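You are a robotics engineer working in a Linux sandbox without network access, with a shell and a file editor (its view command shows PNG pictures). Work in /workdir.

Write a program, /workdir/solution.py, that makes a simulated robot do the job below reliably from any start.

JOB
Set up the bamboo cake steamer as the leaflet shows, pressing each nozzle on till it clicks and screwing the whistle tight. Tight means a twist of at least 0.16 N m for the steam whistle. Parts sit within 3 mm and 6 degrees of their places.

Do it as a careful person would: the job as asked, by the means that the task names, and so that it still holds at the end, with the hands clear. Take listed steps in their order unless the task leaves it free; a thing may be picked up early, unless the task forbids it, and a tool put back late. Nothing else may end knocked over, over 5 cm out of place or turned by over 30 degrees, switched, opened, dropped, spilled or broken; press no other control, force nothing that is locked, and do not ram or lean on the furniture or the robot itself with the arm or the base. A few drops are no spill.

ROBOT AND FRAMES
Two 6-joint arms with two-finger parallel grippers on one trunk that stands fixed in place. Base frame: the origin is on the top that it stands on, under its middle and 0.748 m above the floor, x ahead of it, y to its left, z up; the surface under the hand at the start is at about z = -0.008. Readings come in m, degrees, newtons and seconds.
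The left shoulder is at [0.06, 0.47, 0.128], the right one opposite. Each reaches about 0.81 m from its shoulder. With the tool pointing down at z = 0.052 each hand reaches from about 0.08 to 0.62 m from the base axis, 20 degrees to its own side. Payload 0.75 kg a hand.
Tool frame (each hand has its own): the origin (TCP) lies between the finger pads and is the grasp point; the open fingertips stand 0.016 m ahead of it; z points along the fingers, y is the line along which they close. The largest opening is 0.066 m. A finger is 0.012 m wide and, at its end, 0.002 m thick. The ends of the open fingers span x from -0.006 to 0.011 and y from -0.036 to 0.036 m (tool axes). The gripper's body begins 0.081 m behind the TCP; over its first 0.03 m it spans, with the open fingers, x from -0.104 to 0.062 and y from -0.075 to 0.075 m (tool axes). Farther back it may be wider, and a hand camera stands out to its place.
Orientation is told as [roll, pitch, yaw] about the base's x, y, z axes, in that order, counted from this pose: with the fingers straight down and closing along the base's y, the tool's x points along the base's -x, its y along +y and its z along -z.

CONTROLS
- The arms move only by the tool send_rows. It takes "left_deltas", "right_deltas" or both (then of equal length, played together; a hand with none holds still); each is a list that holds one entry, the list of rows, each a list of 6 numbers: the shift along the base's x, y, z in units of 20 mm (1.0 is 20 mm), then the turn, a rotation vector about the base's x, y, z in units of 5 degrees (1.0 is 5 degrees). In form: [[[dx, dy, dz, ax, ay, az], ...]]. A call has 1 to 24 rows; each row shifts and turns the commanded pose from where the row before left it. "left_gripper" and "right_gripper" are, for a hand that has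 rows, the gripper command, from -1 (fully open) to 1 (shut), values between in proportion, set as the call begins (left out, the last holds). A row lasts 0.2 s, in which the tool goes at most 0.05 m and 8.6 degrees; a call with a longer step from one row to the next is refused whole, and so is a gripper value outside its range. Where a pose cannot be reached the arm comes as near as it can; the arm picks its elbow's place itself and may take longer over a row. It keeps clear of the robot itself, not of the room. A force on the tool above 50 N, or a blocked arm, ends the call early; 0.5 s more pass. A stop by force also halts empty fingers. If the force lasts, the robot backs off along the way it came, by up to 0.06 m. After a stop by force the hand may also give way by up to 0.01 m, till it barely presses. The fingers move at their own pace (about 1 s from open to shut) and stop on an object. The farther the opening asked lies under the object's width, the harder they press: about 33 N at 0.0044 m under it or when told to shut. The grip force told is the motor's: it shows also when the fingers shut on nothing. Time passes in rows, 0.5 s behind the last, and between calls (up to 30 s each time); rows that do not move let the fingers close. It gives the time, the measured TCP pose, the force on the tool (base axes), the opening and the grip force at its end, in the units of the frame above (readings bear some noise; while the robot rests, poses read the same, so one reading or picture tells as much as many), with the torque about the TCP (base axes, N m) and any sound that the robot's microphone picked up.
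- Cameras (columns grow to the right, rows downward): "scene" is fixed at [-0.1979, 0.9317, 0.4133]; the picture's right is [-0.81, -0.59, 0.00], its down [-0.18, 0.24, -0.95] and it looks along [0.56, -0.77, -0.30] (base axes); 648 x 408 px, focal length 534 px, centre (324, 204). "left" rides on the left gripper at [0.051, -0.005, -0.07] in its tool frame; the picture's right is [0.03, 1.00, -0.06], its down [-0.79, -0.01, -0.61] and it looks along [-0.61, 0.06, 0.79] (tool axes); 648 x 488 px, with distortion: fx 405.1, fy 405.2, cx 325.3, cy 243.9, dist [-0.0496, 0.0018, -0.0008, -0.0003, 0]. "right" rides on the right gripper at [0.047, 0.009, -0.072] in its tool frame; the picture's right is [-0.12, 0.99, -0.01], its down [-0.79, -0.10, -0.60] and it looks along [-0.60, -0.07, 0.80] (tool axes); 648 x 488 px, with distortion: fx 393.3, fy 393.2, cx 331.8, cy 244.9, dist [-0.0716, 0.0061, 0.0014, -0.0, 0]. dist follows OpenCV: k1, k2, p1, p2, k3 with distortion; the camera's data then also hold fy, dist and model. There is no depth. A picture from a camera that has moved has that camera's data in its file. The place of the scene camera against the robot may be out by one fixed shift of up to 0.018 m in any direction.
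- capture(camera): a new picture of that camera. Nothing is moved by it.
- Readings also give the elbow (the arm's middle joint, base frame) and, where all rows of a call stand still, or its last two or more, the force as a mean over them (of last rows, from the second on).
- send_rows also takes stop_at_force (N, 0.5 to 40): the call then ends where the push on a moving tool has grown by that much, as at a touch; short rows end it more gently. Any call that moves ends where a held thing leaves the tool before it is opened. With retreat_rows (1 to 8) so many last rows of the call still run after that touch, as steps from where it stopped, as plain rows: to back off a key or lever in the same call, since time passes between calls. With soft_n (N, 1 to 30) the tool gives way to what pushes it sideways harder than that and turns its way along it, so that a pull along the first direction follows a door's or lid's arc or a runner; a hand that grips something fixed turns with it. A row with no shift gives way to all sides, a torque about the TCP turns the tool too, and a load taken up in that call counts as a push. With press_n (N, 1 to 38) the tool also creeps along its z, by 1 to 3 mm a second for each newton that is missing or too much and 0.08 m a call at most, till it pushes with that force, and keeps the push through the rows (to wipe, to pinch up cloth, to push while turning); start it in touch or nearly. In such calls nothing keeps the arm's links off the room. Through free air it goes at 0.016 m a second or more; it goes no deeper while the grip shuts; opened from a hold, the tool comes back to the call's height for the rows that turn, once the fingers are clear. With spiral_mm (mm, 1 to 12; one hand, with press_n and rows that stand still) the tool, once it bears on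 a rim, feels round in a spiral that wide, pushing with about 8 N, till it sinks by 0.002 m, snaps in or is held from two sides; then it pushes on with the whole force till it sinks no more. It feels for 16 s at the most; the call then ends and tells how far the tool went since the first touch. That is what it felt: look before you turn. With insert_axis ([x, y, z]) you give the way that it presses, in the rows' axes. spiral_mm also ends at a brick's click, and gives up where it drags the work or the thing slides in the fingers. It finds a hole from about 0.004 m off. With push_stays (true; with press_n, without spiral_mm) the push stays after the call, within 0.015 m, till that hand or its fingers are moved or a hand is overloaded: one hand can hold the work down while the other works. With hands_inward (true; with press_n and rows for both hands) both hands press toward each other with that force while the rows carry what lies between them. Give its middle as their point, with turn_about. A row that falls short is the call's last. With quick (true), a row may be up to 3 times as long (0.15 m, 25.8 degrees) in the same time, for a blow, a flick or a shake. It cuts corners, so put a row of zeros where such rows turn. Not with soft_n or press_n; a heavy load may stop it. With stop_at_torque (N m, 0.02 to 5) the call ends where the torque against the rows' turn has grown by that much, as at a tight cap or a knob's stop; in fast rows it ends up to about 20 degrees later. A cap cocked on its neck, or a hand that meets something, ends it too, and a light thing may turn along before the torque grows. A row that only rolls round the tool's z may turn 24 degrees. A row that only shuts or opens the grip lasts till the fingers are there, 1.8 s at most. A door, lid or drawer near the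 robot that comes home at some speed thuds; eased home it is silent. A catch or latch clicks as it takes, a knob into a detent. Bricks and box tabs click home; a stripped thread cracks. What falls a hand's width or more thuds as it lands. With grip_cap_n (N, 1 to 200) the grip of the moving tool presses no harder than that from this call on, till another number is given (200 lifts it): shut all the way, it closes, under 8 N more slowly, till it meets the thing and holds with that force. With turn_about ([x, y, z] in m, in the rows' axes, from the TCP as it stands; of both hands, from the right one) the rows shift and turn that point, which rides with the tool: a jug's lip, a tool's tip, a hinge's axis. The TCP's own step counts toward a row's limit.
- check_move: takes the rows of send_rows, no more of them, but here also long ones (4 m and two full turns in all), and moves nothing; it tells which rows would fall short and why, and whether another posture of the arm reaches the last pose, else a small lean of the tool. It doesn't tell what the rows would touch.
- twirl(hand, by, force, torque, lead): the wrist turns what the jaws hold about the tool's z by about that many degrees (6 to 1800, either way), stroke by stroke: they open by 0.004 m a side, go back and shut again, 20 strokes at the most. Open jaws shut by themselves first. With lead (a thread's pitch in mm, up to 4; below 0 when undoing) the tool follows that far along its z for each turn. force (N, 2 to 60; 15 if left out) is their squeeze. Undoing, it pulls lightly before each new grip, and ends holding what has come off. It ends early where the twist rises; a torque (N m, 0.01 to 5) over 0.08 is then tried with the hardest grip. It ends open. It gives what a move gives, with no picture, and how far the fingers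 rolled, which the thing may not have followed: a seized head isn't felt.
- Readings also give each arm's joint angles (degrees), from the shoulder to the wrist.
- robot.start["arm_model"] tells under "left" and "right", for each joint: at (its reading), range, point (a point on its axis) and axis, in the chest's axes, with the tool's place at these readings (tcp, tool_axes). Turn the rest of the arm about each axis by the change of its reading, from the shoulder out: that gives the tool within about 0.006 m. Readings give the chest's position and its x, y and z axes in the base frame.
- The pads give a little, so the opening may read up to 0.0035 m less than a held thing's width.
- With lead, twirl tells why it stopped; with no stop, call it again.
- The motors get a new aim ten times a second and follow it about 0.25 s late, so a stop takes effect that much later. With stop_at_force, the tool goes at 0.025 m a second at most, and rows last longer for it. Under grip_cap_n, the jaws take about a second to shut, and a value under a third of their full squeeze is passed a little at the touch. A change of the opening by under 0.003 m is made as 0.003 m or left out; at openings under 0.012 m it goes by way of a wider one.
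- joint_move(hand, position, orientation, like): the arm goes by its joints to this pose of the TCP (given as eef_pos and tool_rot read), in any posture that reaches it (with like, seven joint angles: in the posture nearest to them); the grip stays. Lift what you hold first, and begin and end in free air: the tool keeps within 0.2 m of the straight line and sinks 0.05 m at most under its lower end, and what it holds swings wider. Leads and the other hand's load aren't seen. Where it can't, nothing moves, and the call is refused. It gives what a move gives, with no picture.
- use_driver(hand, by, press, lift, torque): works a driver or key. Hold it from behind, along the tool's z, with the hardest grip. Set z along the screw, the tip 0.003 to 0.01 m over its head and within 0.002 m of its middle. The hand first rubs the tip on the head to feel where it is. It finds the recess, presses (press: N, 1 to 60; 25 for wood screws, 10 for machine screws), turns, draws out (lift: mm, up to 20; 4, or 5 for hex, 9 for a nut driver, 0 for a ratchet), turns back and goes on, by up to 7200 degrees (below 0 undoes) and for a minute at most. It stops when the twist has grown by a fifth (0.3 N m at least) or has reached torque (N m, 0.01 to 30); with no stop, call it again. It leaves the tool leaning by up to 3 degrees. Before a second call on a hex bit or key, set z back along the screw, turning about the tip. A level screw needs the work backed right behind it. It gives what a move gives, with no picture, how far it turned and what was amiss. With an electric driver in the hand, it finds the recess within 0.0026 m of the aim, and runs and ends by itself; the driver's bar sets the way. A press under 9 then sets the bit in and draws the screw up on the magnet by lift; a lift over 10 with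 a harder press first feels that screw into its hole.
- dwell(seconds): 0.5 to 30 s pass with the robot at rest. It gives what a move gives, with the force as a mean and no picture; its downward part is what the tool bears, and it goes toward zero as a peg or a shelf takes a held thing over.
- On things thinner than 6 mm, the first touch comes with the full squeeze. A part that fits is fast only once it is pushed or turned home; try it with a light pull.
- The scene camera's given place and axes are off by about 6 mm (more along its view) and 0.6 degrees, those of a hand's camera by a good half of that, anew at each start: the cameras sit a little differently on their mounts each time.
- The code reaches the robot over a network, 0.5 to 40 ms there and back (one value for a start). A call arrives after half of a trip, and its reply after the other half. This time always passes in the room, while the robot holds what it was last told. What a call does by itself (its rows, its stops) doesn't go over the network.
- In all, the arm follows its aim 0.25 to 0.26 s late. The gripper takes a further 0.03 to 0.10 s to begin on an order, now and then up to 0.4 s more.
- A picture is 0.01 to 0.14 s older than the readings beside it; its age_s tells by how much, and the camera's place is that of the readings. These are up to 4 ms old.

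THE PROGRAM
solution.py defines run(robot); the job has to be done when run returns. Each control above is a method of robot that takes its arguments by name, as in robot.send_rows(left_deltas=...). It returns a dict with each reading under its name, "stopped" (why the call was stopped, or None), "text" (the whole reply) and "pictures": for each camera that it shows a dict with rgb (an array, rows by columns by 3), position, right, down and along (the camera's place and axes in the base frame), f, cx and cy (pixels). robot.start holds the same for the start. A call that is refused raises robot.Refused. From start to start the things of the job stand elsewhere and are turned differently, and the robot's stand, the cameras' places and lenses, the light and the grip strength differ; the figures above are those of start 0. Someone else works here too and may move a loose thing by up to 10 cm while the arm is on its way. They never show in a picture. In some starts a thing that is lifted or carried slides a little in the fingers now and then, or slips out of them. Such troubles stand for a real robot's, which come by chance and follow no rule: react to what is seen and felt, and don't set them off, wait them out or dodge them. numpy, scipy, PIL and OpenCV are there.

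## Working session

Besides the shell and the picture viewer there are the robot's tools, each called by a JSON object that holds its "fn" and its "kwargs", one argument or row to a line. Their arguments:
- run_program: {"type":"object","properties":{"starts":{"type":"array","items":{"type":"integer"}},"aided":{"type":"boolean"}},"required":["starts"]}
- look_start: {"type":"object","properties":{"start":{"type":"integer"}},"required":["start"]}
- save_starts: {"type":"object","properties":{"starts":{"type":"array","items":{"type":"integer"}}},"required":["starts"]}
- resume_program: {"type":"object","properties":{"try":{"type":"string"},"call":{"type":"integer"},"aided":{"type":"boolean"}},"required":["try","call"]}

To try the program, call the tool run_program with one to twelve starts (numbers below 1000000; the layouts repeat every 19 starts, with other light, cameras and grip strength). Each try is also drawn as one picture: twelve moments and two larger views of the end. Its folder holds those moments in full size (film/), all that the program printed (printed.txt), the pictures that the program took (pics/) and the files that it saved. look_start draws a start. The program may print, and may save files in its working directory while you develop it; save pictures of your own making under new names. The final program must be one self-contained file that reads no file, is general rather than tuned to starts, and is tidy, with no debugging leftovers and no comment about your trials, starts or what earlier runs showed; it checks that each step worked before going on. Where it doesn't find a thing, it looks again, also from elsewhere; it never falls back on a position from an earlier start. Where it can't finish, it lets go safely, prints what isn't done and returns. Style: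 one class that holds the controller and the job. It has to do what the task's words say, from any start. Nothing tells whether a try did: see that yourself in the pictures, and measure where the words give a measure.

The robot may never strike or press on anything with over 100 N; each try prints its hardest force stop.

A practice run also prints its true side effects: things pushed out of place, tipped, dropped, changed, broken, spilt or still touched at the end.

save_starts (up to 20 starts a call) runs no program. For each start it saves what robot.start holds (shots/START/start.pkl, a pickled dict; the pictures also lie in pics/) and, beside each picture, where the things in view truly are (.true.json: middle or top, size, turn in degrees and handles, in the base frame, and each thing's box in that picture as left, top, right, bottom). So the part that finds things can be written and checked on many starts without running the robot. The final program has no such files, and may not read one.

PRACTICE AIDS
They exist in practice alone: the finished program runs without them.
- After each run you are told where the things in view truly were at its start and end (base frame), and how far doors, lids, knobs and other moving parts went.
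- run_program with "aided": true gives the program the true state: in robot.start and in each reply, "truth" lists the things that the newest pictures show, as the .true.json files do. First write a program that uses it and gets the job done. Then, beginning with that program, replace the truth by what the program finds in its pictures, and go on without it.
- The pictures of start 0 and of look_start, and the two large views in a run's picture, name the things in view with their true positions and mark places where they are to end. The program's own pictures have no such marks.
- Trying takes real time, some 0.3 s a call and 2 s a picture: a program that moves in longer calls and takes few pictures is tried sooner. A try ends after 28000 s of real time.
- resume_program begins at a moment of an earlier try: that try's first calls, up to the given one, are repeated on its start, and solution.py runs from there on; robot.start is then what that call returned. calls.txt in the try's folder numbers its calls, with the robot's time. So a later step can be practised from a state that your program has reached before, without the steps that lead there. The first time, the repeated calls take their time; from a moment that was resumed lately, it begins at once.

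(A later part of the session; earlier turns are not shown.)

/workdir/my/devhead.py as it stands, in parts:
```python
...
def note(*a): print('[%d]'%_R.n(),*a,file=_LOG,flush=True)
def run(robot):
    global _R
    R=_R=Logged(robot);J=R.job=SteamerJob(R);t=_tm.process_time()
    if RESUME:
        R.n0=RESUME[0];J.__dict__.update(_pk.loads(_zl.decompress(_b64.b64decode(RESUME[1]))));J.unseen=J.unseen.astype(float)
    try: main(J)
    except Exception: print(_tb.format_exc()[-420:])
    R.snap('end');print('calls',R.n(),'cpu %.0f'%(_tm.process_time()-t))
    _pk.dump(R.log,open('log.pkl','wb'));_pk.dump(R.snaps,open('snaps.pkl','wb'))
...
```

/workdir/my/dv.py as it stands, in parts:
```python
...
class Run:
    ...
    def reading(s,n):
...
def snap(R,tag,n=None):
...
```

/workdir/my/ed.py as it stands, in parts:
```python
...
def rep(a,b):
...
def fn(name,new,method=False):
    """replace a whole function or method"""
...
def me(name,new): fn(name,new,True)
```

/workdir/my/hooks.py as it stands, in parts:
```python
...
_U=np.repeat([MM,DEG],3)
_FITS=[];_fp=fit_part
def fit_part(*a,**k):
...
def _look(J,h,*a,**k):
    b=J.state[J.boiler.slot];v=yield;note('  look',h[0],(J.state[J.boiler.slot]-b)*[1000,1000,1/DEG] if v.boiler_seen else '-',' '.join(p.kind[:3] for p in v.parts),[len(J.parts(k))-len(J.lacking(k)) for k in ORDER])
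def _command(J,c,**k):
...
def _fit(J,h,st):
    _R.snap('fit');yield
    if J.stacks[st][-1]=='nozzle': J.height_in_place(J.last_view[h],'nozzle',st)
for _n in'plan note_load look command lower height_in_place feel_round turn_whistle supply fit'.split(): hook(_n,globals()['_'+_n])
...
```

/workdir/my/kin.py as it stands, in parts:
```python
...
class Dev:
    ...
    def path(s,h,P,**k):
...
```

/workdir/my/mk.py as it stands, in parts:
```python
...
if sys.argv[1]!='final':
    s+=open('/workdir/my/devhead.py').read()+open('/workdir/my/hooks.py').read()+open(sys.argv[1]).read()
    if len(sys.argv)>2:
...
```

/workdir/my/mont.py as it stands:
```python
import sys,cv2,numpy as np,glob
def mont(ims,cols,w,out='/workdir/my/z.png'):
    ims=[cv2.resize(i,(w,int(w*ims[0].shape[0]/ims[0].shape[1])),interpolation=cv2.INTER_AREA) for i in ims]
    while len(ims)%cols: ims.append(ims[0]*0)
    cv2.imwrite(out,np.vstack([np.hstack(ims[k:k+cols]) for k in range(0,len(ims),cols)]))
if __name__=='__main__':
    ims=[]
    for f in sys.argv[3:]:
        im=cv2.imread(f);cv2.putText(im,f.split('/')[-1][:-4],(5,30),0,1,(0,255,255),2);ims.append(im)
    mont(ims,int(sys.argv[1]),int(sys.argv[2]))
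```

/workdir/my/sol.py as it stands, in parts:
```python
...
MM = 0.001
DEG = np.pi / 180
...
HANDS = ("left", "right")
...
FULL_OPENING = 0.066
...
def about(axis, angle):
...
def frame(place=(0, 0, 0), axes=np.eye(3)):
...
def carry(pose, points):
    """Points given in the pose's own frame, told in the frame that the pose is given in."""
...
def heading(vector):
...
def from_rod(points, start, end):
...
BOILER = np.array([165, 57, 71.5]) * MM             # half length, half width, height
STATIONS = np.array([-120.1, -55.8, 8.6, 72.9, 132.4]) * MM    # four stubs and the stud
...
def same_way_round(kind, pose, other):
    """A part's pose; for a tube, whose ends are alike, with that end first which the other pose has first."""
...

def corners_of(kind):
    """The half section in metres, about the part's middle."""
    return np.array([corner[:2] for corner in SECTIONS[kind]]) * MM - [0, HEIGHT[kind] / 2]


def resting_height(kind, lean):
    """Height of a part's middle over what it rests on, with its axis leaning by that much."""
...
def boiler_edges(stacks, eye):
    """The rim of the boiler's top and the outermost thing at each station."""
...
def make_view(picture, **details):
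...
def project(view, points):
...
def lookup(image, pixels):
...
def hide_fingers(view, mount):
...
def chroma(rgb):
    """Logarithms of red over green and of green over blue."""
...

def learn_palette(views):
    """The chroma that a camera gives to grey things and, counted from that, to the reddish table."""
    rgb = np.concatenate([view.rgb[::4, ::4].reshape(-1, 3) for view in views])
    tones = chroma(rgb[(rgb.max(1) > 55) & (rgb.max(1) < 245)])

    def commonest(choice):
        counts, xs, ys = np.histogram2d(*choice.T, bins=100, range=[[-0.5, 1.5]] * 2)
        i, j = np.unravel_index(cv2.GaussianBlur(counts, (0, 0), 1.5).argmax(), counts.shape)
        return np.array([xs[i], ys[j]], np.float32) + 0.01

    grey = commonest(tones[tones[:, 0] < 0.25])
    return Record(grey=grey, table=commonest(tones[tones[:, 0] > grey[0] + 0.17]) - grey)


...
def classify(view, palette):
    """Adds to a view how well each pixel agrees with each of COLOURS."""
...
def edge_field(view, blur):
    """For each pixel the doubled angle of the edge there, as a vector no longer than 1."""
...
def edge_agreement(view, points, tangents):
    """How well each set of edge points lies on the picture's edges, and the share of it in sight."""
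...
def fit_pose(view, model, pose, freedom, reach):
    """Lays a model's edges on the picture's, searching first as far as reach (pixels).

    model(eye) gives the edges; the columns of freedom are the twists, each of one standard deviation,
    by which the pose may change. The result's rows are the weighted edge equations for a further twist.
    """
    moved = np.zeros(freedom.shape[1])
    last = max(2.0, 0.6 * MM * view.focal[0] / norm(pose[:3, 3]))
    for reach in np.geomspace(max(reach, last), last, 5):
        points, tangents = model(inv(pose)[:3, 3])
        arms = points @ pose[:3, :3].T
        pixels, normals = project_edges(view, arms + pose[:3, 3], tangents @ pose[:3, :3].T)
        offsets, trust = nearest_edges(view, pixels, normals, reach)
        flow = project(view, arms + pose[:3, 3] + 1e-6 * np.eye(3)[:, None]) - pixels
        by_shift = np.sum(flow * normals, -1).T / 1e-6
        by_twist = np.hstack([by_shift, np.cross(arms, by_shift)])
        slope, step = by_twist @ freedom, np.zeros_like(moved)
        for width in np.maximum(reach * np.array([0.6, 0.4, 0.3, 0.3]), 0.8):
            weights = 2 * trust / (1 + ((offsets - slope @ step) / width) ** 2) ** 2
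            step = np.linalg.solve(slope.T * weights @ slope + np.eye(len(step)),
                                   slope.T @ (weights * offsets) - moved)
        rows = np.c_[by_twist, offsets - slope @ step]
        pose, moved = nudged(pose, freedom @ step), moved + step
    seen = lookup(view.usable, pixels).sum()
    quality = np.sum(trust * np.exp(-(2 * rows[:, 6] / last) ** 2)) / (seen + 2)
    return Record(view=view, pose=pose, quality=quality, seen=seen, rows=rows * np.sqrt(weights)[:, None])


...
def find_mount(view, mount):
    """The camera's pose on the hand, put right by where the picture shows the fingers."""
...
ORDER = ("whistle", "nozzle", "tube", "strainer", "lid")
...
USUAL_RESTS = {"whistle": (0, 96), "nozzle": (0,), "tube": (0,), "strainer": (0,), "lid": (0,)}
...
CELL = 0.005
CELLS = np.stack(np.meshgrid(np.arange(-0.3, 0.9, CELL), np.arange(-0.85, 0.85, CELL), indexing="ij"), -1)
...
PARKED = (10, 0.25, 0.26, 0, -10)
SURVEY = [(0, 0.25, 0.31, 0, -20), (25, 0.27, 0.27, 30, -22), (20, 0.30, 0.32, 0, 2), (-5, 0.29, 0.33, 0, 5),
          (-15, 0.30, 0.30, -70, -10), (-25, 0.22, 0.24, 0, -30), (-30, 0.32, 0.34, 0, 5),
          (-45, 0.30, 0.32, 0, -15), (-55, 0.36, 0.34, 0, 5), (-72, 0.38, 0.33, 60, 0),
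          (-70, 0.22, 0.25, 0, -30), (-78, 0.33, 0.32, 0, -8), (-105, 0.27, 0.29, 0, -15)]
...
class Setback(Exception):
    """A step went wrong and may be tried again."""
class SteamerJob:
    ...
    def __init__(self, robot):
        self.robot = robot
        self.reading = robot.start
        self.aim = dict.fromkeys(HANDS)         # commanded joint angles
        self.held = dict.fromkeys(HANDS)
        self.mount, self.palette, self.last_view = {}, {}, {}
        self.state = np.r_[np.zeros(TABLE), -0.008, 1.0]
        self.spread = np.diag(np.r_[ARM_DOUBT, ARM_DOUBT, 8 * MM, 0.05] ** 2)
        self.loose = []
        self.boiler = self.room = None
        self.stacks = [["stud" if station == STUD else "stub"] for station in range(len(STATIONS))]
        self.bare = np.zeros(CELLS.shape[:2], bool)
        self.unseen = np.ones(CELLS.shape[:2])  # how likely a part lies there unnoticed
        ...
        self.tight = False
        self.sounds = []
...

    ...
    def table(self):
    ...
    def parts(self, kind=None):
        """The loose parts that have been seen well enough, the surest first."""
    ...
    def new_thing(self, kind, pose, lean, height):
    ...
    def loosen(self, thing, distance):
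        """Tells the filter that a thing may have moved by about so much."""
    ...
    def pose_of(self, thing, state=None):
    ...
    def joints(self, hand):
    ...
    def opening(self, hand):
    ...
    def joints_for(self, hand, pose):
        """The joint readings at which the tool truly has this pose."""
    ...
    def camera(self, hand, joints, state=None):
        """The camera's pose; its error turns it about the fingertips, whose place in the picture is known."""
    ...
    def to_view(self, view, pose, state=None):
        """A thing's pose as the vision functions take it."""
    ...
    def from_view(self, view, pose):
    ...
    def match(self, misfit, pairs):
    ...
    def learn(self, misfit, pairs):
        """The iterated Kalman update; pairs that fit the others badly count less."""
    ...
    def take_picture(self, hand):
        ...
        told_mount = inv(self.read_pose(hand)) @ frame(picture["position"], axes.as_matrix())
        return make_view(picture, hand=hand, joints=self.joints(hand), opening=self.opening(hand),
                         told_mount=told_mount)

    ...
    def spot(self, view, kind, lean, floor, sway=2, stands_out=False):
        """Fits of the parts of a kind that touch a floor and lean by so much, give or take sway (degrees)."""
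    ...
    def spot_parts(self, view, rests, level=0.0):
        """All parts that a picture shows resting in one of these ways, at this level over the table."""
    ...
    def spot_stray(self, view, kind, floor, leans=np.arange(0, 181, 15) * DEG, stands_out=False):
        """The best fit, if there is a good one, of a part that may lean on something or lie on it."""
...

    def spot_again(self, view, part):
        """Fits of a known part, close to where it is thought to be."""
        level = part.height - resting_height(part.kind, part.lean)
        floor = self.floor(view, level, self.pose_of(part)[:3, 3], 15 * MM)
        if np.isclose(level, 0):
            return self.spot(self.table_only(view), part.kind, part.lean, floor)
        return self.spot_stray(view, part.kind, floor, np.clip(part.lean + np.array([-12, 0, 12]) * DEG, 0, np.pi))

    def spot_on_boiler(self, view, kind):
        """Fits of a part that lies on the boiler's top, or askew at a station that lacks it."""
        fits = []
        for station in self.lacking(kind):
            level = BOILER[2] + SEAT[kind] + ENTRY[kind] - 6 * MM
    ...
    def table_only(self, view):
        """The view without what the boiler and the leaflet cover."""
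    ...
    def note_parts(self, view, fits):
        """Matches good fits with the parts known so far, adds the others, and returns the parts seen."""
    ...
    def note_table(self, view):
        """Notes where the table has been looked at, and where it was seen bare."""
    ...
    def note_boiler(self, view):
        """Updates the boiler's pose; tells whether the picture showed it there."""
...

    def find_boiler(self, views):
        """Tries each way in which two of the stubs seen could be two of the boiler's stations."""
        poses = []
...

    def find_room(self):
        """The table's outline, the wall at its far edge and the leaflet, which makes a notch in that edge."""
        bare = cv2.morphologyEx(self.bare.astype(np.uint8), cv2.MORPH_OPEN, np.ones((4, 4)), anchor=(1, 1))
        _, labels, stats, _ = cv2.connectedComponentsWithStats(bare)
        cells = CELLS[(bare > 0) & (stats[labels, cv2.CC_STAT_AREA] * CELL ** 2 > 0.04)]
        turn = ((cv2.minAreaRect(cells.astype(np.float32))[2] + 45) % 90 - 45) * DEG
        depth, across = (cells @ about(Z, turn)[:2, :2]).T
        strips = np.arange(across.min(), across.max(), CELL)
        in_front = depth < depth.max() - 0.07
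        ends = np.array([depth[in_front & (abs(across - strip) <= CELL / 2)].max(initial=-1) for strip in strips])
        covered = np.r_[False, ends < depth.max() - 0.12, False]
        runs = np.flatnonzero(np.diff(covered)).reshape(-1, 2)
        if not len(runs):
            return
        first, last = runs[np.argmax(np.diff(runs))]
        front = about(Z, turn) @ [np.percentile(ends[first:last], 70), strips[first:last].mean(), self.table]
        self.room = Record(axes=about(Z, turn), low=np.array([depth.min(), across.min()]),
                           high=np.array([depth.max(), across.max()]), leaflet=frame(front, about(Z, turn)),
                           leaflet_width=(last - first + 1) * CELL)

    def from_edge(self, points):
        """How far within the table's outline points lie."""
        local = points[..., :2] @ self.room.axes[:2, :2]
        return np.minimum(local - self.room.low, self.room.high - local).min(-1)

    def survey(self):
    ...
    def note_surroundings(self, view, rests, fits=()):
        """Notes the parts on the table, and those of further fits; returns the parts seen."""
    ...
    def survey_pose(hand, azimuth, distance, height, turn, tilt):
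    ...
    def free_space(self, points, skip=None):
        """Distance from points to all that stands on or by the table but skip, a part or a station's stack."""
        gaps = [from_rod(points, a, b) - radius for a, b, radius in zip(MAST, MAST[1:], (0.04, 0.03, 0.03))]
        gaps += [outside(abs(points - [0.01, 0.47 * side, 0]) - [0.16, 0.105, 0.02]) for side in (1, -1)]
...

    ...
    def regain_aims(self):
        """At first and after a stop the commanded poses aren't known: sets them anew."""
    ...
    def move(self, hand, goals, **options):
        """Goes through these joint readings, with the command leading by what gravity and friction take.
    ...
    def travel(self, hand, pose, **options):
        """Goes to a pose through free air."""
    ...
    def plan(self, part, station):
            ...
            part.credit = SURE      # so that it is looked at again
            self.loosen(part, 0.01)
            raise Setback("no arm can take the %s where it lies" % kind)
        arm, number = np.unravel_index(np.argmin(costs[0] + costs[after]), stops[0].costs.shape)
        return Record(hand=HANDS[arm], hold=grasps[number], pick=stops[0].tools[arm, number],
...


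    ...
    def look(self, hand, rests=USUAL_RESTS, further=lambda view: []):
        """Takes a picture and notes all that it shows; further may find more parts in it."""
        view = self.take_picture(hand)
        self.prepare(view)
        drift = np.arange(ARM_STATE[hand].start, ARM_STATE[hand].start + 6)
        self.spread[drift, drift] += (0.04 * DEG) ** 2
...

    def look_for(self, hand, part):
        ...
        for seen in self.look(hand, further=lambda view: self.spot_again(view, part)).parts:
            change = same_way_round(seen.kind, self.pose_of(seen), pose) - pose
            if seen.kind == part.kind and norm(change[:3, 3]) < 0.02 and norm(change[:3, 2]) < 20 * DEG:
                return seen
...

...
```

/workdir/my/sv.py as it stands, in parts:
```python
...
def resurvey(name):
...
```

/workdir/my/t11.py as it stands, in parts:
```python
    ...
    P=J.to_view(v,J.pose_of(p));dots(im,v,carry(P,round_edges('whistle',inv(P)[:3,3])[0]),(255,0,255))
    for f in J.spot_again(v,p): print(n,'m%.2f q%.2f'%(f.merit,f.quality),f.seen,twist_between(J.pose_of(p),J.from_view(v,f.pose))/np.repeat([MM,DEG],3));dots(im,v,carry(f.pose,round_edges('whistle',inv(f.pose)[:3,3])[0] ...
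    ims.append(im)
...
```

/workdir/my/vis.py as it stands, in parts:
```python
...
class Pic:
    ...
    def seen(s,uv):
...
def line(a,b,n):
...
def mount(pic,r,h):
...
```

```bash
cd /workdir; cat > my/t12.py <<'E'
from dv import *
f=lambda a:'(%.2f %.2f)'%tuple(a)
for d in sorted(glob.glob('/workdir/runs/0[23]*')):
    name=d.split('/')[-1]
    if not os.path.exists(d+'/log.pkl') or name[:3] in('020','027','028','029') or name in('021_start1','021_start2','021_start4','022_start5','022_start7'): continue
    R=Run(name);J=snap(R,'end');s=name[9:]
    for h in HANDS:
        top=[];lf=[]
        for n in sorted(R.files)[:26]:
            if R[n][1]['camera']!=h: continue
            J.reading=R.reading(n);v=make_view(dict(R[n][2]['pictures'][h],rgb=cv2.imread(R.files[n])[:,:,::-1]),opening=J.opening(h));hide_fingers(v,J.mount[h]);into=inv(J.camera(h,J.joints(h)))
            u=project(v,carry(into@J.pose_of(J.boiler),np.random.uniform(-.9,.9,(300,3))*BOILER*[1,1,0]));c=lookup(v.rgb,u)[lookup(v.usable,u)>0];top+=list(c[c.max(1)<245])
        s+='  | g%s t%s top%s'%(f(J.palette[h].grey),f(J.palette[h].table),f(np.median(chroma(np.array(top)),0)-J.palette[h].grey))
    print(s)
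R=Run('030_start114');mont([cv2.imread(R.files[n]) for n in sorted(R.files)[:26:2]],5,300)
E
python my/t12.py
```

```text
0  | g(-0.05 0.13) t(0.50 0.20) top(-0.01 0.04)  | g(0.01 0.09) t(0.50 0.24) top(-0.01 0.03)
3  | g(0.09 0.27) t(0.36 -0.04) top(-0.03 -0.13)  | g(0.13 0.13) t(0.44 0.14) top(0.01 -0.02)
8  | g(0.07 0.07) t(0.42 0.06) top(-0.01 0.06)  | g(-0.05 0.25) t(0.42 -0.04) top(0.01 -0.08)
1  | g(0.03 0.07) t(0.40 0.10) top(-0.03 0.04)  | g(-0.05 0.09) t(0.44 0.08) top(-0.01 0.04)
2  | g(0.07 0.13) t(0.48 0.10) top(-0.01 0.03)  | g(0.05 0.11) t(0.56 0.06) top(0.01 0.03)
4  | g(0.03 0.05) t(0.36 0.34) top(-0.03 0.01)  | g(0.07 0.13) t(0.42 0.50) top(-0.01 -0.01)
6  | g(0.03 -0.03) t(0.50 0.12) top(-0.01 0.05)  | g(-0.13 0.07) t(0.54 0.18) top(-0.01 0.03)
10  | g(0.01 0.11) t(0.54 0.24) top(-0.04 0.05)  | g(0.11 0.07) t(0.52 0.26) top(-0.03 0.11)
11  | g(0.07 0.07) t(0.44 0.16) top(0.01 -0.01)  | g(0.01 0.13) t(0.40 0.26) top(-0.01 -0.02)
12  | g(0.05 0.13) t(0.34 0.32) top(-0.01 -0.00)  | g(-0.01 0.17) t(0.36 0.20) top(-0.01 -0.05)
13  | g(0.05 0.21) t(0.42 0.24) top(-0.00 -0.01)  | g(0.09 0.11) t(0.38 0.34) top(-0.04 0.10)
14  | g(0.01 0.19) t(0.62 -0.22) top(-0.01 0.01)  | g(0.03 0.13) t(0.58 -0.24) top(0.01 -0.02)
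9  | g(0.05 0.09) t(0.60 0.12) top(-0.01 0.01)  | g(0.09 0.11) t(0.64 0.16) top(-0.03 0.04)
15  | g(0.07 0.07) t(0.70 -0.26) top(-0.01 -0.02)  | g(0.05 0.15) t(0.72 -0.34) top(0.01 -0.03)
16  | g(0.09 0.09) t(0.52 -0.06) top(0.00 0.01)  | g(0.05 0.01) t(0.52 0.00) top(0.00 -0.00)
17  | g(0.11 0.23) t(0.44 -0.26) top(-0.09 -0.01)  | g(0.05 0.11) t(0.54 -0.18) top(-0.00 0.02)
18  | g(-0.03 0.03) t(0.46 0.36) top(-0.02 0.03)  | g(-0.07 0.13) t(0.46 0.46) top(0.00 -0.01)
5  | g(-0.01 0.07) t(0.32 0.32) top(-0.02 0.03)  | g(0.07 0.15) t(0.34 0.32) top(-0.02 0.05)
7  | g(0.11 0.11) t(0.58 -0.20) top(0.01 0.03)  | g(0.03 0.17) t(0.46 -0.26) top(-0.06 -0.05)
101  | g(0.05 0.07) t(0.48 0.02) top(-0.02 0.05)  | g(0.03 -0.05) t(0.44 0.12) top(-0.02 0.04)
102  | g(-0.03 0.15) t(0.52 -0.06) top(-0.01 0.03)  | g(0.05 0.11) t(0.54 -0.12) top(-0.04 -0.03)
103  | g(0.05 0.09) t(0.52 -0.08) top(-0.01 0.04)  | g(0.07 0.11) t(0.50 -0.12) top(-0.02 -0.05)
104  | g(0.09 0.07) t(0.44 -0.02) top(-0.00 0.00)  | g(0.11 0.03) t(0.40 0.00) top(-0.01 0.02)
105  | g(0.07 0.15) t(0.66 -0.30) top(0.02 0.01)  | g(0.09 0.15) t(0.76 -0.40) top(0.03 0.04)
106  | g(0.05 0.09) t(0.50 -0.08) top(0.01 0.01)  | g(0.03 0.25) t(0.48 -0.16) top(-0.02 -0.11)
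107  | g(0.05 0.05) t(0.54 -0.04) top(-0.02 0.03)  | g(0.05 0.19) t(0.68 -0.10) top(-0.02 -0.02)
108  | g(0.11 0.19) t(0.54 -0.34) top(-0.00 -0.02)  | g(0.05 0.23) t(0.58 -0.34) top(-0.00 -0.02)
112  | g(0.21 0.13) t(0.42 -0.32) top(-0.09 -0.01)  | g(-0.05 0.13) t(0.52 -0.32) top(-0.00 -0.04)
114  | g(0.11 0.41) t(0.44 0.20) top(-0.01 -0.23)  | g(0.03 0.15) t(0.40 0.56) top(-0.01 0.02)
115  | g(0.09 0.11) t(0.42 0.34) top(-0.01 -0.00)  | g(-0.01 0.19) t(0.50 0.32) top(-0.02 -0.03)
118  | g(0.03 -0.01) t(0.30 0.10) top(-0.02 0.01)  | g(0.01 -0.01) t(0.36 0.08) top(-0.01 0.01)
```

View /workdir/my/z.png

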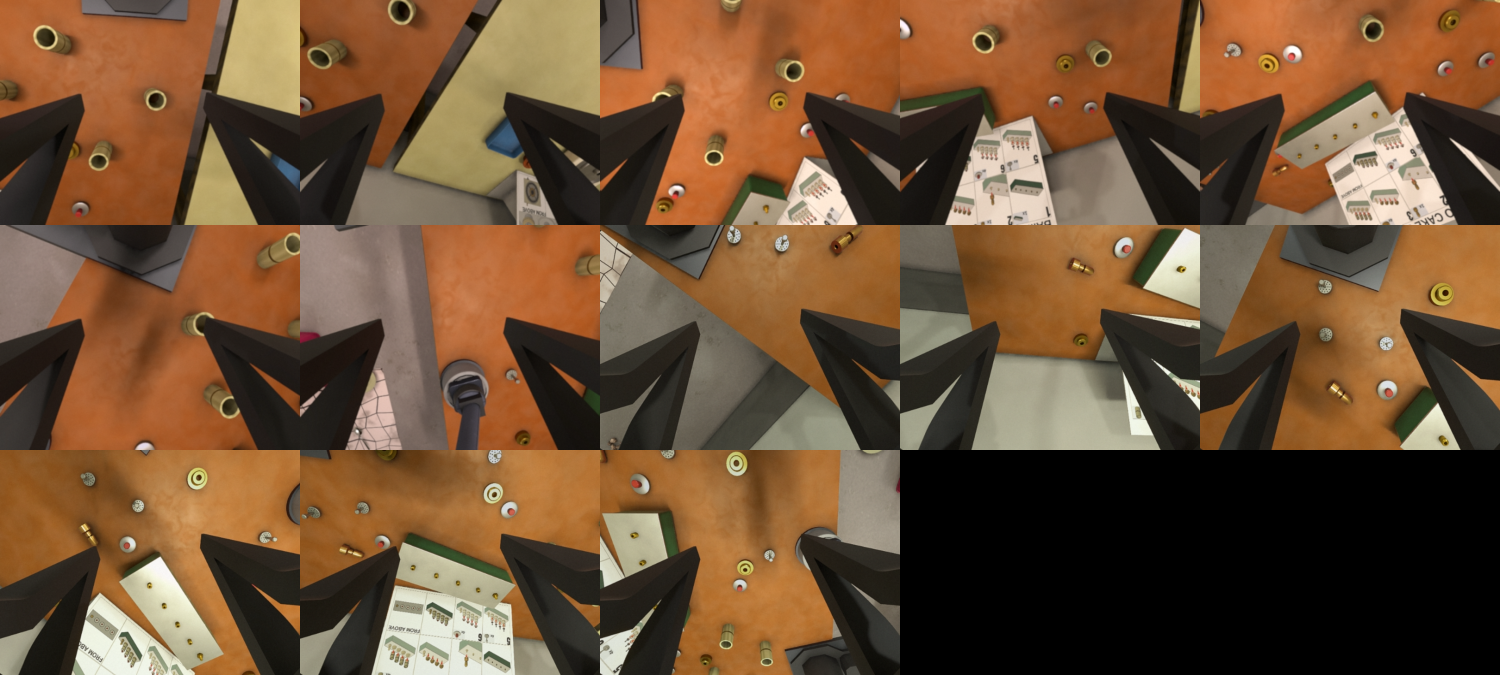

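```bash
cd /workdir/my; cat > e7.py <<'E'
from ed import *
fn('make_view','''
def make_view(shot):
    """A picture made ready for searching; it takes far more memory than the shot."""
    rgb = cv2.GaussianBlur(np.asarray(shot.raw, np.float32), (0, 0), 0.8)
    usable = np.zeros(rgb.shape[:2], np.uint8)
    usable[3:-3, 3:-3] = 1
    return Record(**vars(shot), rgb=rgb, usable=usable)
''')
fn('learn_palette','''
def well_lit(rgb):
    return rgb[(rgb.max(-1) > 55) & (rgb.max(-1) < 245)]


def learn_palette(shots, steel=()):
    """The chroma that a camera gives to grey things and, counted from that, to the reddish table.

    Grey is taken from pixels that are known to show steel, else it is the commonest tone near neutral.
    """
    tones = np.concatenate([chroma(well_lit(make_view(shot).rgb[::4, ::4])) for shot in shots])
    counts = cv2.GaussianBlur(np.histogram2d(*tones.T, bins=100, range=[[-0.5, 1.5]] * 2)[0], (0, 0), 1.5).ravel()
    bins = np.array(list(product(np.linspace(-0.49, 1.49, 100), repeat=2)), np.float32)
    grey = bins[np.argmax(counts * np.exp(-np.sum((bins - [0.04, 0.1]) ** 2, 1) / 0.15 ** 2))]
    if len(steel) > 100:
        grey = np.median(chroma(steel), 0)
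    return Record(grey=grey, table=bins[np.argmax(counts * (bins[:, 0] > grey[0] + 0.17))] - grey)
''')
rep('''        self.mount, self.palette, self.last_view = {}, {}, {}''','''        self.mount, self.palette = {}, {}''')
rep('''        return make_view(picture, hand=hand, joints=self.joints(hand), opening=self.opening(hand),
                         told_mount=told_mount)''','''        return Record(raw=picture["rgb"], focal=np.array([picture["f"], picture.get("fy", picture["f"])]),
                      centre=np.array([picture["cx"], picture["cy"]]), lens=np.array(picture.get("dist", np.zeros(5))),
                      hand=hand, joints=self.joints(hand), opening=self.opening(hand), told_mount=told_mount)''')
me('prepare','''
    def prepare(self, shot):
        view, camera = make_view(shot), self.camera(shot.hand, shot.joints)
        hide_fingers(view, self.mount[view.hand])
        classify(view, self.palette[view.hand])
        view.up, view.field = camera[2, :3], edge_field(view, np.clip(0.45 / camera[2, 3], 1, 3))
        return view
''')
rep('''        view = self.take_picture(hand)
        self.prepare(view)
''','''        view = self.prepare(self.take_picture(hand))
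''')
me('find_boiler','''
    def find_boiler(self, shots):
        """Tries each way in which two of the stubs seen could be two of the boiler's stations."""
        poses = []
        stubs = [self.pose_of(stub)[:3, 3] for stub in self.parts("stub")]
        for (first, second), (a, b) in product(combinations(stubs, 2), permutations(STATIONS * self.scale, 2)):
            if abs(norm(second - first) - abs(b - a)) < 4 * MM:
                poses.append(frame(first, about(Z, heading((second - first) * (b - a)))) @ frame([-a, 0, 0]))
        scores = np.zeros(len(poses))
        for view in map(self.prepare, shots):
            for number, pose in enumerate(self.to_view(view, pose) for pose in poses):
                points, tangents = boiler_edges(self.stacks, inv(pose)[:3, 3])
                scores[number] += np.prod(edge_agreement(view, carry(pose, points), tangents @ pose[:3, :3].T))
        self.boiler = self.new_thing("boiler", poses[scores.argmax()], 0.0, BOILER[2]) if poses else None
        if not poses or sum(self.note_boiler(view) for view in map(self.prepare, shots)) < 2:
            self.boiler = None
            raise Setback("the boiler can't be made out")

    def steel_of_boiler(self, view):
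        """The colours of the pixels that show the boiler's top."""
        top = np.array(list(product(np.linspace(-0.9, 0.9, 30), np.linspace(-0.9, 0.9, 10), [0]))) * BOILER
        pixels = project(view, carry(self.to_view(view, self.pose_of(self.boiler)), top))
        return well_lit(lookup(view.rgb, pixels)[lookup(view.usable, pixels) > 0])
''')
me('find_room','''
    def find_room(self):
        """The table's outline, the wall at its far edge and the leaflet, which makes a notch in that edge."""
        bare = cv2.morphologyEx(self.bare.astype(np.uint8), cv2.MORPH_OPEN, np.ones((3, 3)))
        _, labels, stats, _ = cv2.connectedComponentsWithStats(bare)
        cells = CELLS[(bare > 0) & (stats[labels, cv2.CC_STAT_AREA] * CELL ** 2 > 0.04)]
        if not len(cells):
            raise Setback("the table can't be made out")
        turn = ((cv2.minAreaRect(cells.astype(np.float32))[2] + 45) % 90 - 45) * DEG
        depth, across = (cells @ about(Z, turn)[:2, :2]).T
        strips = np.arange(across.min(), across.max(), CELL)
        in_front = depth < depth.max() - 0.07
        ends = np.array([depth[in_front & (abs(across - strip) <= CELL / 2)].max(initial=-1) for strip in strips])
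        edge = depth.max() - 0.15
        for _ in range(2):
            runs = np.flatnonzero(np.diff(np.r_[False, ends < edge + 0.03, False])).reshape(-1, 2)
            first, last = max(runs, key=np.diff, default=(0, 0))
            if (last - first) * CELL < 0.2:
                raise Setback("the leaflet can't be made out")
            edge = np.percentile(ends[first:last], 70)
        front = about(Z, turn) @ [edge, strips[first:last].mean(), self.table]
        self.room = Record(axes=about(Z, turn), low=np.array([depth.min(), across.min()]),
                           high=np.array([depth.max(), across.max()]), leaflet=frame(front, about(Z, turn)),
                           leaflet_width=(last - first + 1) * CELL)
''')
me('survey','''
    def look_round(self, hand):
        """Takes pictures all over this hand's side, and learns from them how its camera sits and sees."""
        shots = []
        for entry in SURVEY:
            entry += self.random.uniform(-1, 1, 5) * [6, 0.01, 0.01, 25, 5] * (self.setbacks > 0)
            self.move(hand, [self.joints_for(hand, self.survey_pose(hand, *entry))], rest=1)
            shots.append(self.take_picture(hand))
        self.travel(hand, self.survey_pose(hand, *PARKED))
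        self.mount[hand] = np.median([find_mount(make_view(shot), shots[0].told_mount) for shot in shots[::2]], 0)
        self.palette[hand] = learn_palette(shots)
        return shots

    def survey(self):
        """Calibrates each arm on the parts that it sees, joins the two arms' maps and finds the boiler."""
        self.regain_aims()
        for hand in HANDS:
            self.travel(hand, self.survey_pose(hand, *PARKED), opening=FULL_OPENING)
        own = {hand: self.look_round(hand) for hand in HANDS}
        shots, maps = own["left"] + own["right"], []
        for hand in HANDS:
            self.loose = []
            for view in map(self.prepare, own[hand]):
                stubs = self.spot_parts(view, {"stub": (0,)}, BOILER[2])
                self.note_parts(view, self.spot_parts(view, USUAL_RESTS) + stubs)
            maps.append(self.parts())
        twins = [(a, b) for a, b in product(*maps) if a.kind == b.kind]
        self.learn(twin_misfit, self.match(twin_misfit, twins))
        self.loose = maps[0] + maps[1]
        self.find_boiler(shots)
        self.loose = []
        for hand in HANDS:
            steel = [self.steel_of_boiler(view) for view in map(self.prepare, own[hand])]
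            self.palette[hand] = learn_palette(own[hand], np.concatenate(steel))
        for view in map(self.prepare, shots):
            self.note_table(view)
        self.find_room()
        for view in map(self.prepare, shots):
            self.note_surroundings(view, USUAL_RESTS)
''')
me('spot_again','''
    def spot_again(self, view, part):
        """Fits of a known part, close to where it is thought to be; one that is just there counts for more."""
        level, pose = part.height - resting_height(part.kind, part.lean), self.pose_of(part)
        floor = self.floor(view, level, pose[:3, 3], 15 * MM)
        if not np.isclose(level, 0):
            return self.spot_stray(view, part.kind, floor, np.clip(part.lean + np.array([-12, 0, 12]) * DEG, 0, np.pi))
        fits = self.spot(self.table_only(view), part.kind, part.lean, floor)
        for fit in fits:
            fit.merit += 0.16 * alike(part.kind, self.from_view(view, fit.pose), pose, 6 * MM, 10 * DEG)
        return fits
''')
rep('''def corners_of(kind):''','''def alike(kind, pose, other, distance, angle):
    """Whether two poses of a round part agree to within so much."""
    change = same_way_round(kind, pose, other) - other
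    return norm(change[:3, 3]) < distance and norm(change[:3, 2]) < angle


def corners_of(kind):''')
rep('''            change = same_way_round(seen.kind, self.pose_of(seen), pose) - pose
            if seen.kind == part.kind and norm(change[:3, 3]) < 0.02 and norm(change[:3, 2]) < 20 * DEG:''',
'''            if seen.kind == part.kind and alike(part.kind, self.pose_of(seen), pose, 0.02, 20 * DEG):''')
rep('''            self.loosen(part, 0.01)
''','''            self.loosen(part, 0.01)
            self.find_room()
''')
rep('''        gaps = [from_rod(points, a, b) - radius for a, b''','''        if points.size > 1e5:
            return np.concatenate([self.free_space(half, skip) for half in np.array_split(points, 2)])
        gaps = [from_rod(points, a, b) - radius for a, b''')
rep('''    return Record(view=view, pose=pose''','''    return Record(view=view, pose=pose''')
s=open('devhead.py').read();import re
s=re.sub(r"        d\['last_view'\]=.*\n","",s).replace("print('calls',R.n(),","print('calls',R.n(),'MB',__import__('resource').getrusage(0).ru_maxrss//1000,");open('devhead.py','w').write(s)
s=open('hooks.py').read().replace("v=yield;note('  look'","v=yield;_LV[:]=[v];note('  look'").replace("J.last_view[h]","_LV[0]").replace("_FITS=[];","_LV=[];_FITS=[];");open('hooks.py','w').write(s)
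E
python e7.py; cd ..; python my/mk.py final; cat > my/sv2.py <<'E'
import os;os.environ['OPENBLAS_NUM_THREADS']='1'
from sv import *
from multiprocessing import Pool
def one(name):
    cv2.setNumThreads(1);t=time.process_time()
    try: J,R=resurvey(name)
    except Setback as e: return name+str(e)
    O=snap(R,'end');T=[t for l in R.log for t in l[2].get('truth',[]) if t['name']=='leaflet'];s=''
    if T:
        t_=T[0];c=carry(inv(J.room.leaflet),np.array([t_['centre']]))[0];w=max(t_['size'][:2]);d=min(t_['size'][:2])
        s='true w %.0f; margins l %.0f r %.0f front %.0f yaw %.0f'%(w*1000,(J.room.leaflet_width/2-c[1]-w/2)*1000,(J.room.leaflet_width/2+c[1]-w/2)*1000,(c[0]-d/2)*1000,t_['yaw']+90-heading(J.room.axes[:,0])/DEG)
    return '%s %s w %.0f (old %.0f) dfront %.0f dwall %.0f %s %.0fs %dMB'%(name[9:],''.join(str(len(J.parts(k))) for k in ORDER),J.room.leaflet_width*1000,O.room.leaflet_width*1000,(inv(O.room.leaflet)@J.room.leaflet)[0,3]*1000,(J.room.high-O.room.high)[0]*1000,s,time.process_time()-t,resource.getrusage(0).ru_maxrss/1000)
names=sys.argv[1:] or [d.split('/')[-1] for d in sorted(glob.glob('/workdir/runs/0[23]*')) if os.path.exists(d+'/log.pkl')]
names=[n for n in names if n[:3] not in('020','027','028','029') and n not in('021_start1','021_start2','021_start4','022_start5','022_start7')]
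for r in Pool(2).imap(one,names): print(r,flush=True)
E
time python my/sv2.py
```

```text
0 14444 w 425 (old 430) dfront 4 dwall 5 true w 424; margins l -4 r 5 front 1 yaw 1 23s 241MB
3 14444 w 435 (old 435) dfront 4 dwall 5  25s 212MB
8 14444 w 415 (old 415) dfront 4 dwall 6 true w 410; margins l 6 r -1 front -2 yaw 0 25s 241MB
1 14444 w 455 (old 455) dfront 5 dwall 5  23s 240MB
2 14444 w 435 (old 440) dfront 5 dwall 5  26s 258MB
4 14444 w 400 (old 405) dfront 5 dwall 6 true w 396; margins l -0 r 4 front -5 yaw -4 72s 466MB
6 14444 w 410 (old 410) dfront 4 dwall 4  25s 273MB
10 14444 w 450 (old 450) dfront 5 dwall 6 true w 450; margins l -4 r 4 front -1 yaw -0 28s 414MB
11 14444 w 410 (old 415) dfront 4 dwall 4  24s 466MB
12 14444 w 410 (old 410) dfront 4 dwall 3 true w 401; margins l 7 r 2 front 5 yaw -1 30s 414MB
13 14444 w 400 (old 420) dfront 5 dwall 5 true w 390; margins l 6 r 4 front 2 yaw 1 53s 683MB
14 14444 w 415 (old 415) dfront 4 dwall 4  23s 414MB
9 14444 w 435 (old 440) dfront 5 dwall 5  29s 414MB
15 14444 w 410 (old 410) dfront 6 dwall 6  24s 683MB
16 14444 w 415 (old 420) dfront 5 dwall 5  22s 414MB
17 14444 w 430 (old 430) dfront 5 dwall 7  20s 683MB
18 14444 w 420 (old 495) dfront 4 dwall 4  57s 563MB
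5 14444 w 420 (old 420) dfront 5 dwall 5  31s 683MB
7 14444 w 435 (old 440) dfront 3 dwall 3  25s 683MB
101 14444 w 410 (old 415) dfront 4 dwall 4  28s 563MB
102 14444 w 440 (old 440) dfront 4 dwall 3  23s 683MB
103 14444 w 415 (old 415) dfront 4 dwall 4  28s 563MB
104 14444 w 435 (old 435) dfront 5 dwall 5  29s 683MB
105 14444 w 455 (old 455) dfront 5 dwall 4 true w 450; margins l 2 r 3 front -3 yaw -0 24s 563MB
106 14444 w 415 (old 415) dfront 4 dwall 3  26s 683MB
107 14444 w 405 (old 405) dfront 4 dwall 4  27s 563MB
108 14444 w 395 (old 400) dfront 5 dwall 5  22s 683MB
112 14444 w 430 (old 435) dfront 5 dwall 5 true w 424; margins l 14 r -8 front -3 yaw -0 19s 563MB
114 14444 w 430 (old 520) dfront 4 dwall 5  126s 969MB
115 14444 w 460 (old 585) dfront 4 dwall 5  34s 563MB
118 14444 w 395 (old 400) dfront 10 dwall 5 true w 396; margins l -3 r 2 front -5 yaw -4 19s 563MB
real	8m47.116s
user	16m5.089s
sys	0m25.060s
```

```bash
cd /workdir; cat > my/t13.py <<'E'
from dv import *
ims=[]
for name,idx in [('030_start114',(2,18,24)),('024_start18',(20,)),('022_start4',(18,))]:
    R=Run(name);J=snap(R,'end');ns=sorted(R.files)[:26];shots=[]
    for n in ns:
        h=R[n][1]['camera'];J.reading=R.reading(n);J.robot.capture=lambda camera:dict(pictures={h:dict(R[n][2]['pictures'][h],rgb=cv2.imread(R.files[n])[:,:,::-1])});shots.append(J.take_picture(h))
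    for h,own in zip(HANDS,(shots[:13],shots[13:])):
        a=learn_palette(own);J.palette[h]=learn_palette(own,np.concatenate([J.steel_of_boiler(v) for v in map(J.prepare,own)]));print(name,h,[x.round(2).tolist() for x in(a.grey.astype(float),J.palette[h].grey.astype(float),J.palette[h].table.astype(float))])
    for i in idx:
        v=J.prepare(shots[i]);t=chroma(well_lit(v.rgb))-J.palette[v.hand].grey;H=np.histogram2d(*t.T,bins=(162,122),range=[[-.3,1.3],[-.4,2]])[0].T[::-1]
        H=cv2.resize((np.log1p(H)*32).clip(0,255).astype(np.uint8),(648,488),interpolation=0);H=cv2.cvtColor(H,cv2.COLOR_GRAY2BGR);px=lambda p:(int((p[0]+.3)/1.6*648),int((2-p[1])/2.4*488));T=J.palette[v.hand].table
        cv2.line(H,px(.6*T),px(1.45*T),(0,0,255),2);cv2.circle(H,px((0,0)),5,(0,255,0),2)
        ims+=[shots[i].raw[:,:,::-1],(np.dstack([v.colours['table']*.6,v.colours['brass'],v.colours['wood']])*v.usable[...,None]*255).astype(np.uint8),H]
mont([ims[3*j+k] for k in range(3) for j in range(5)],5,320)
E
python my/t13.py
```

```text
030_start114 left [[0.09, 0.11], [0.1, 0.18], [0.45, 0.43]]
030_start114 right [[0.03, 0.13], [0.02, 0.17], [0.41, 0.54]]
024_start18 left [[-0.03, 0.05], [-0.05, 0.06], [0.48, 0.33]]
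024_start18 right [[-0.05, 0.13], [-0.07, 0.12], [0.46, 0.47]]
022_start4 left [[0.03, 0.05], [-0.0, 0.06], [0.39, 0.33]]
022_start4 right [[0.07, 0.13], [0.06, 0.12], [0.43, 0.51]]
```

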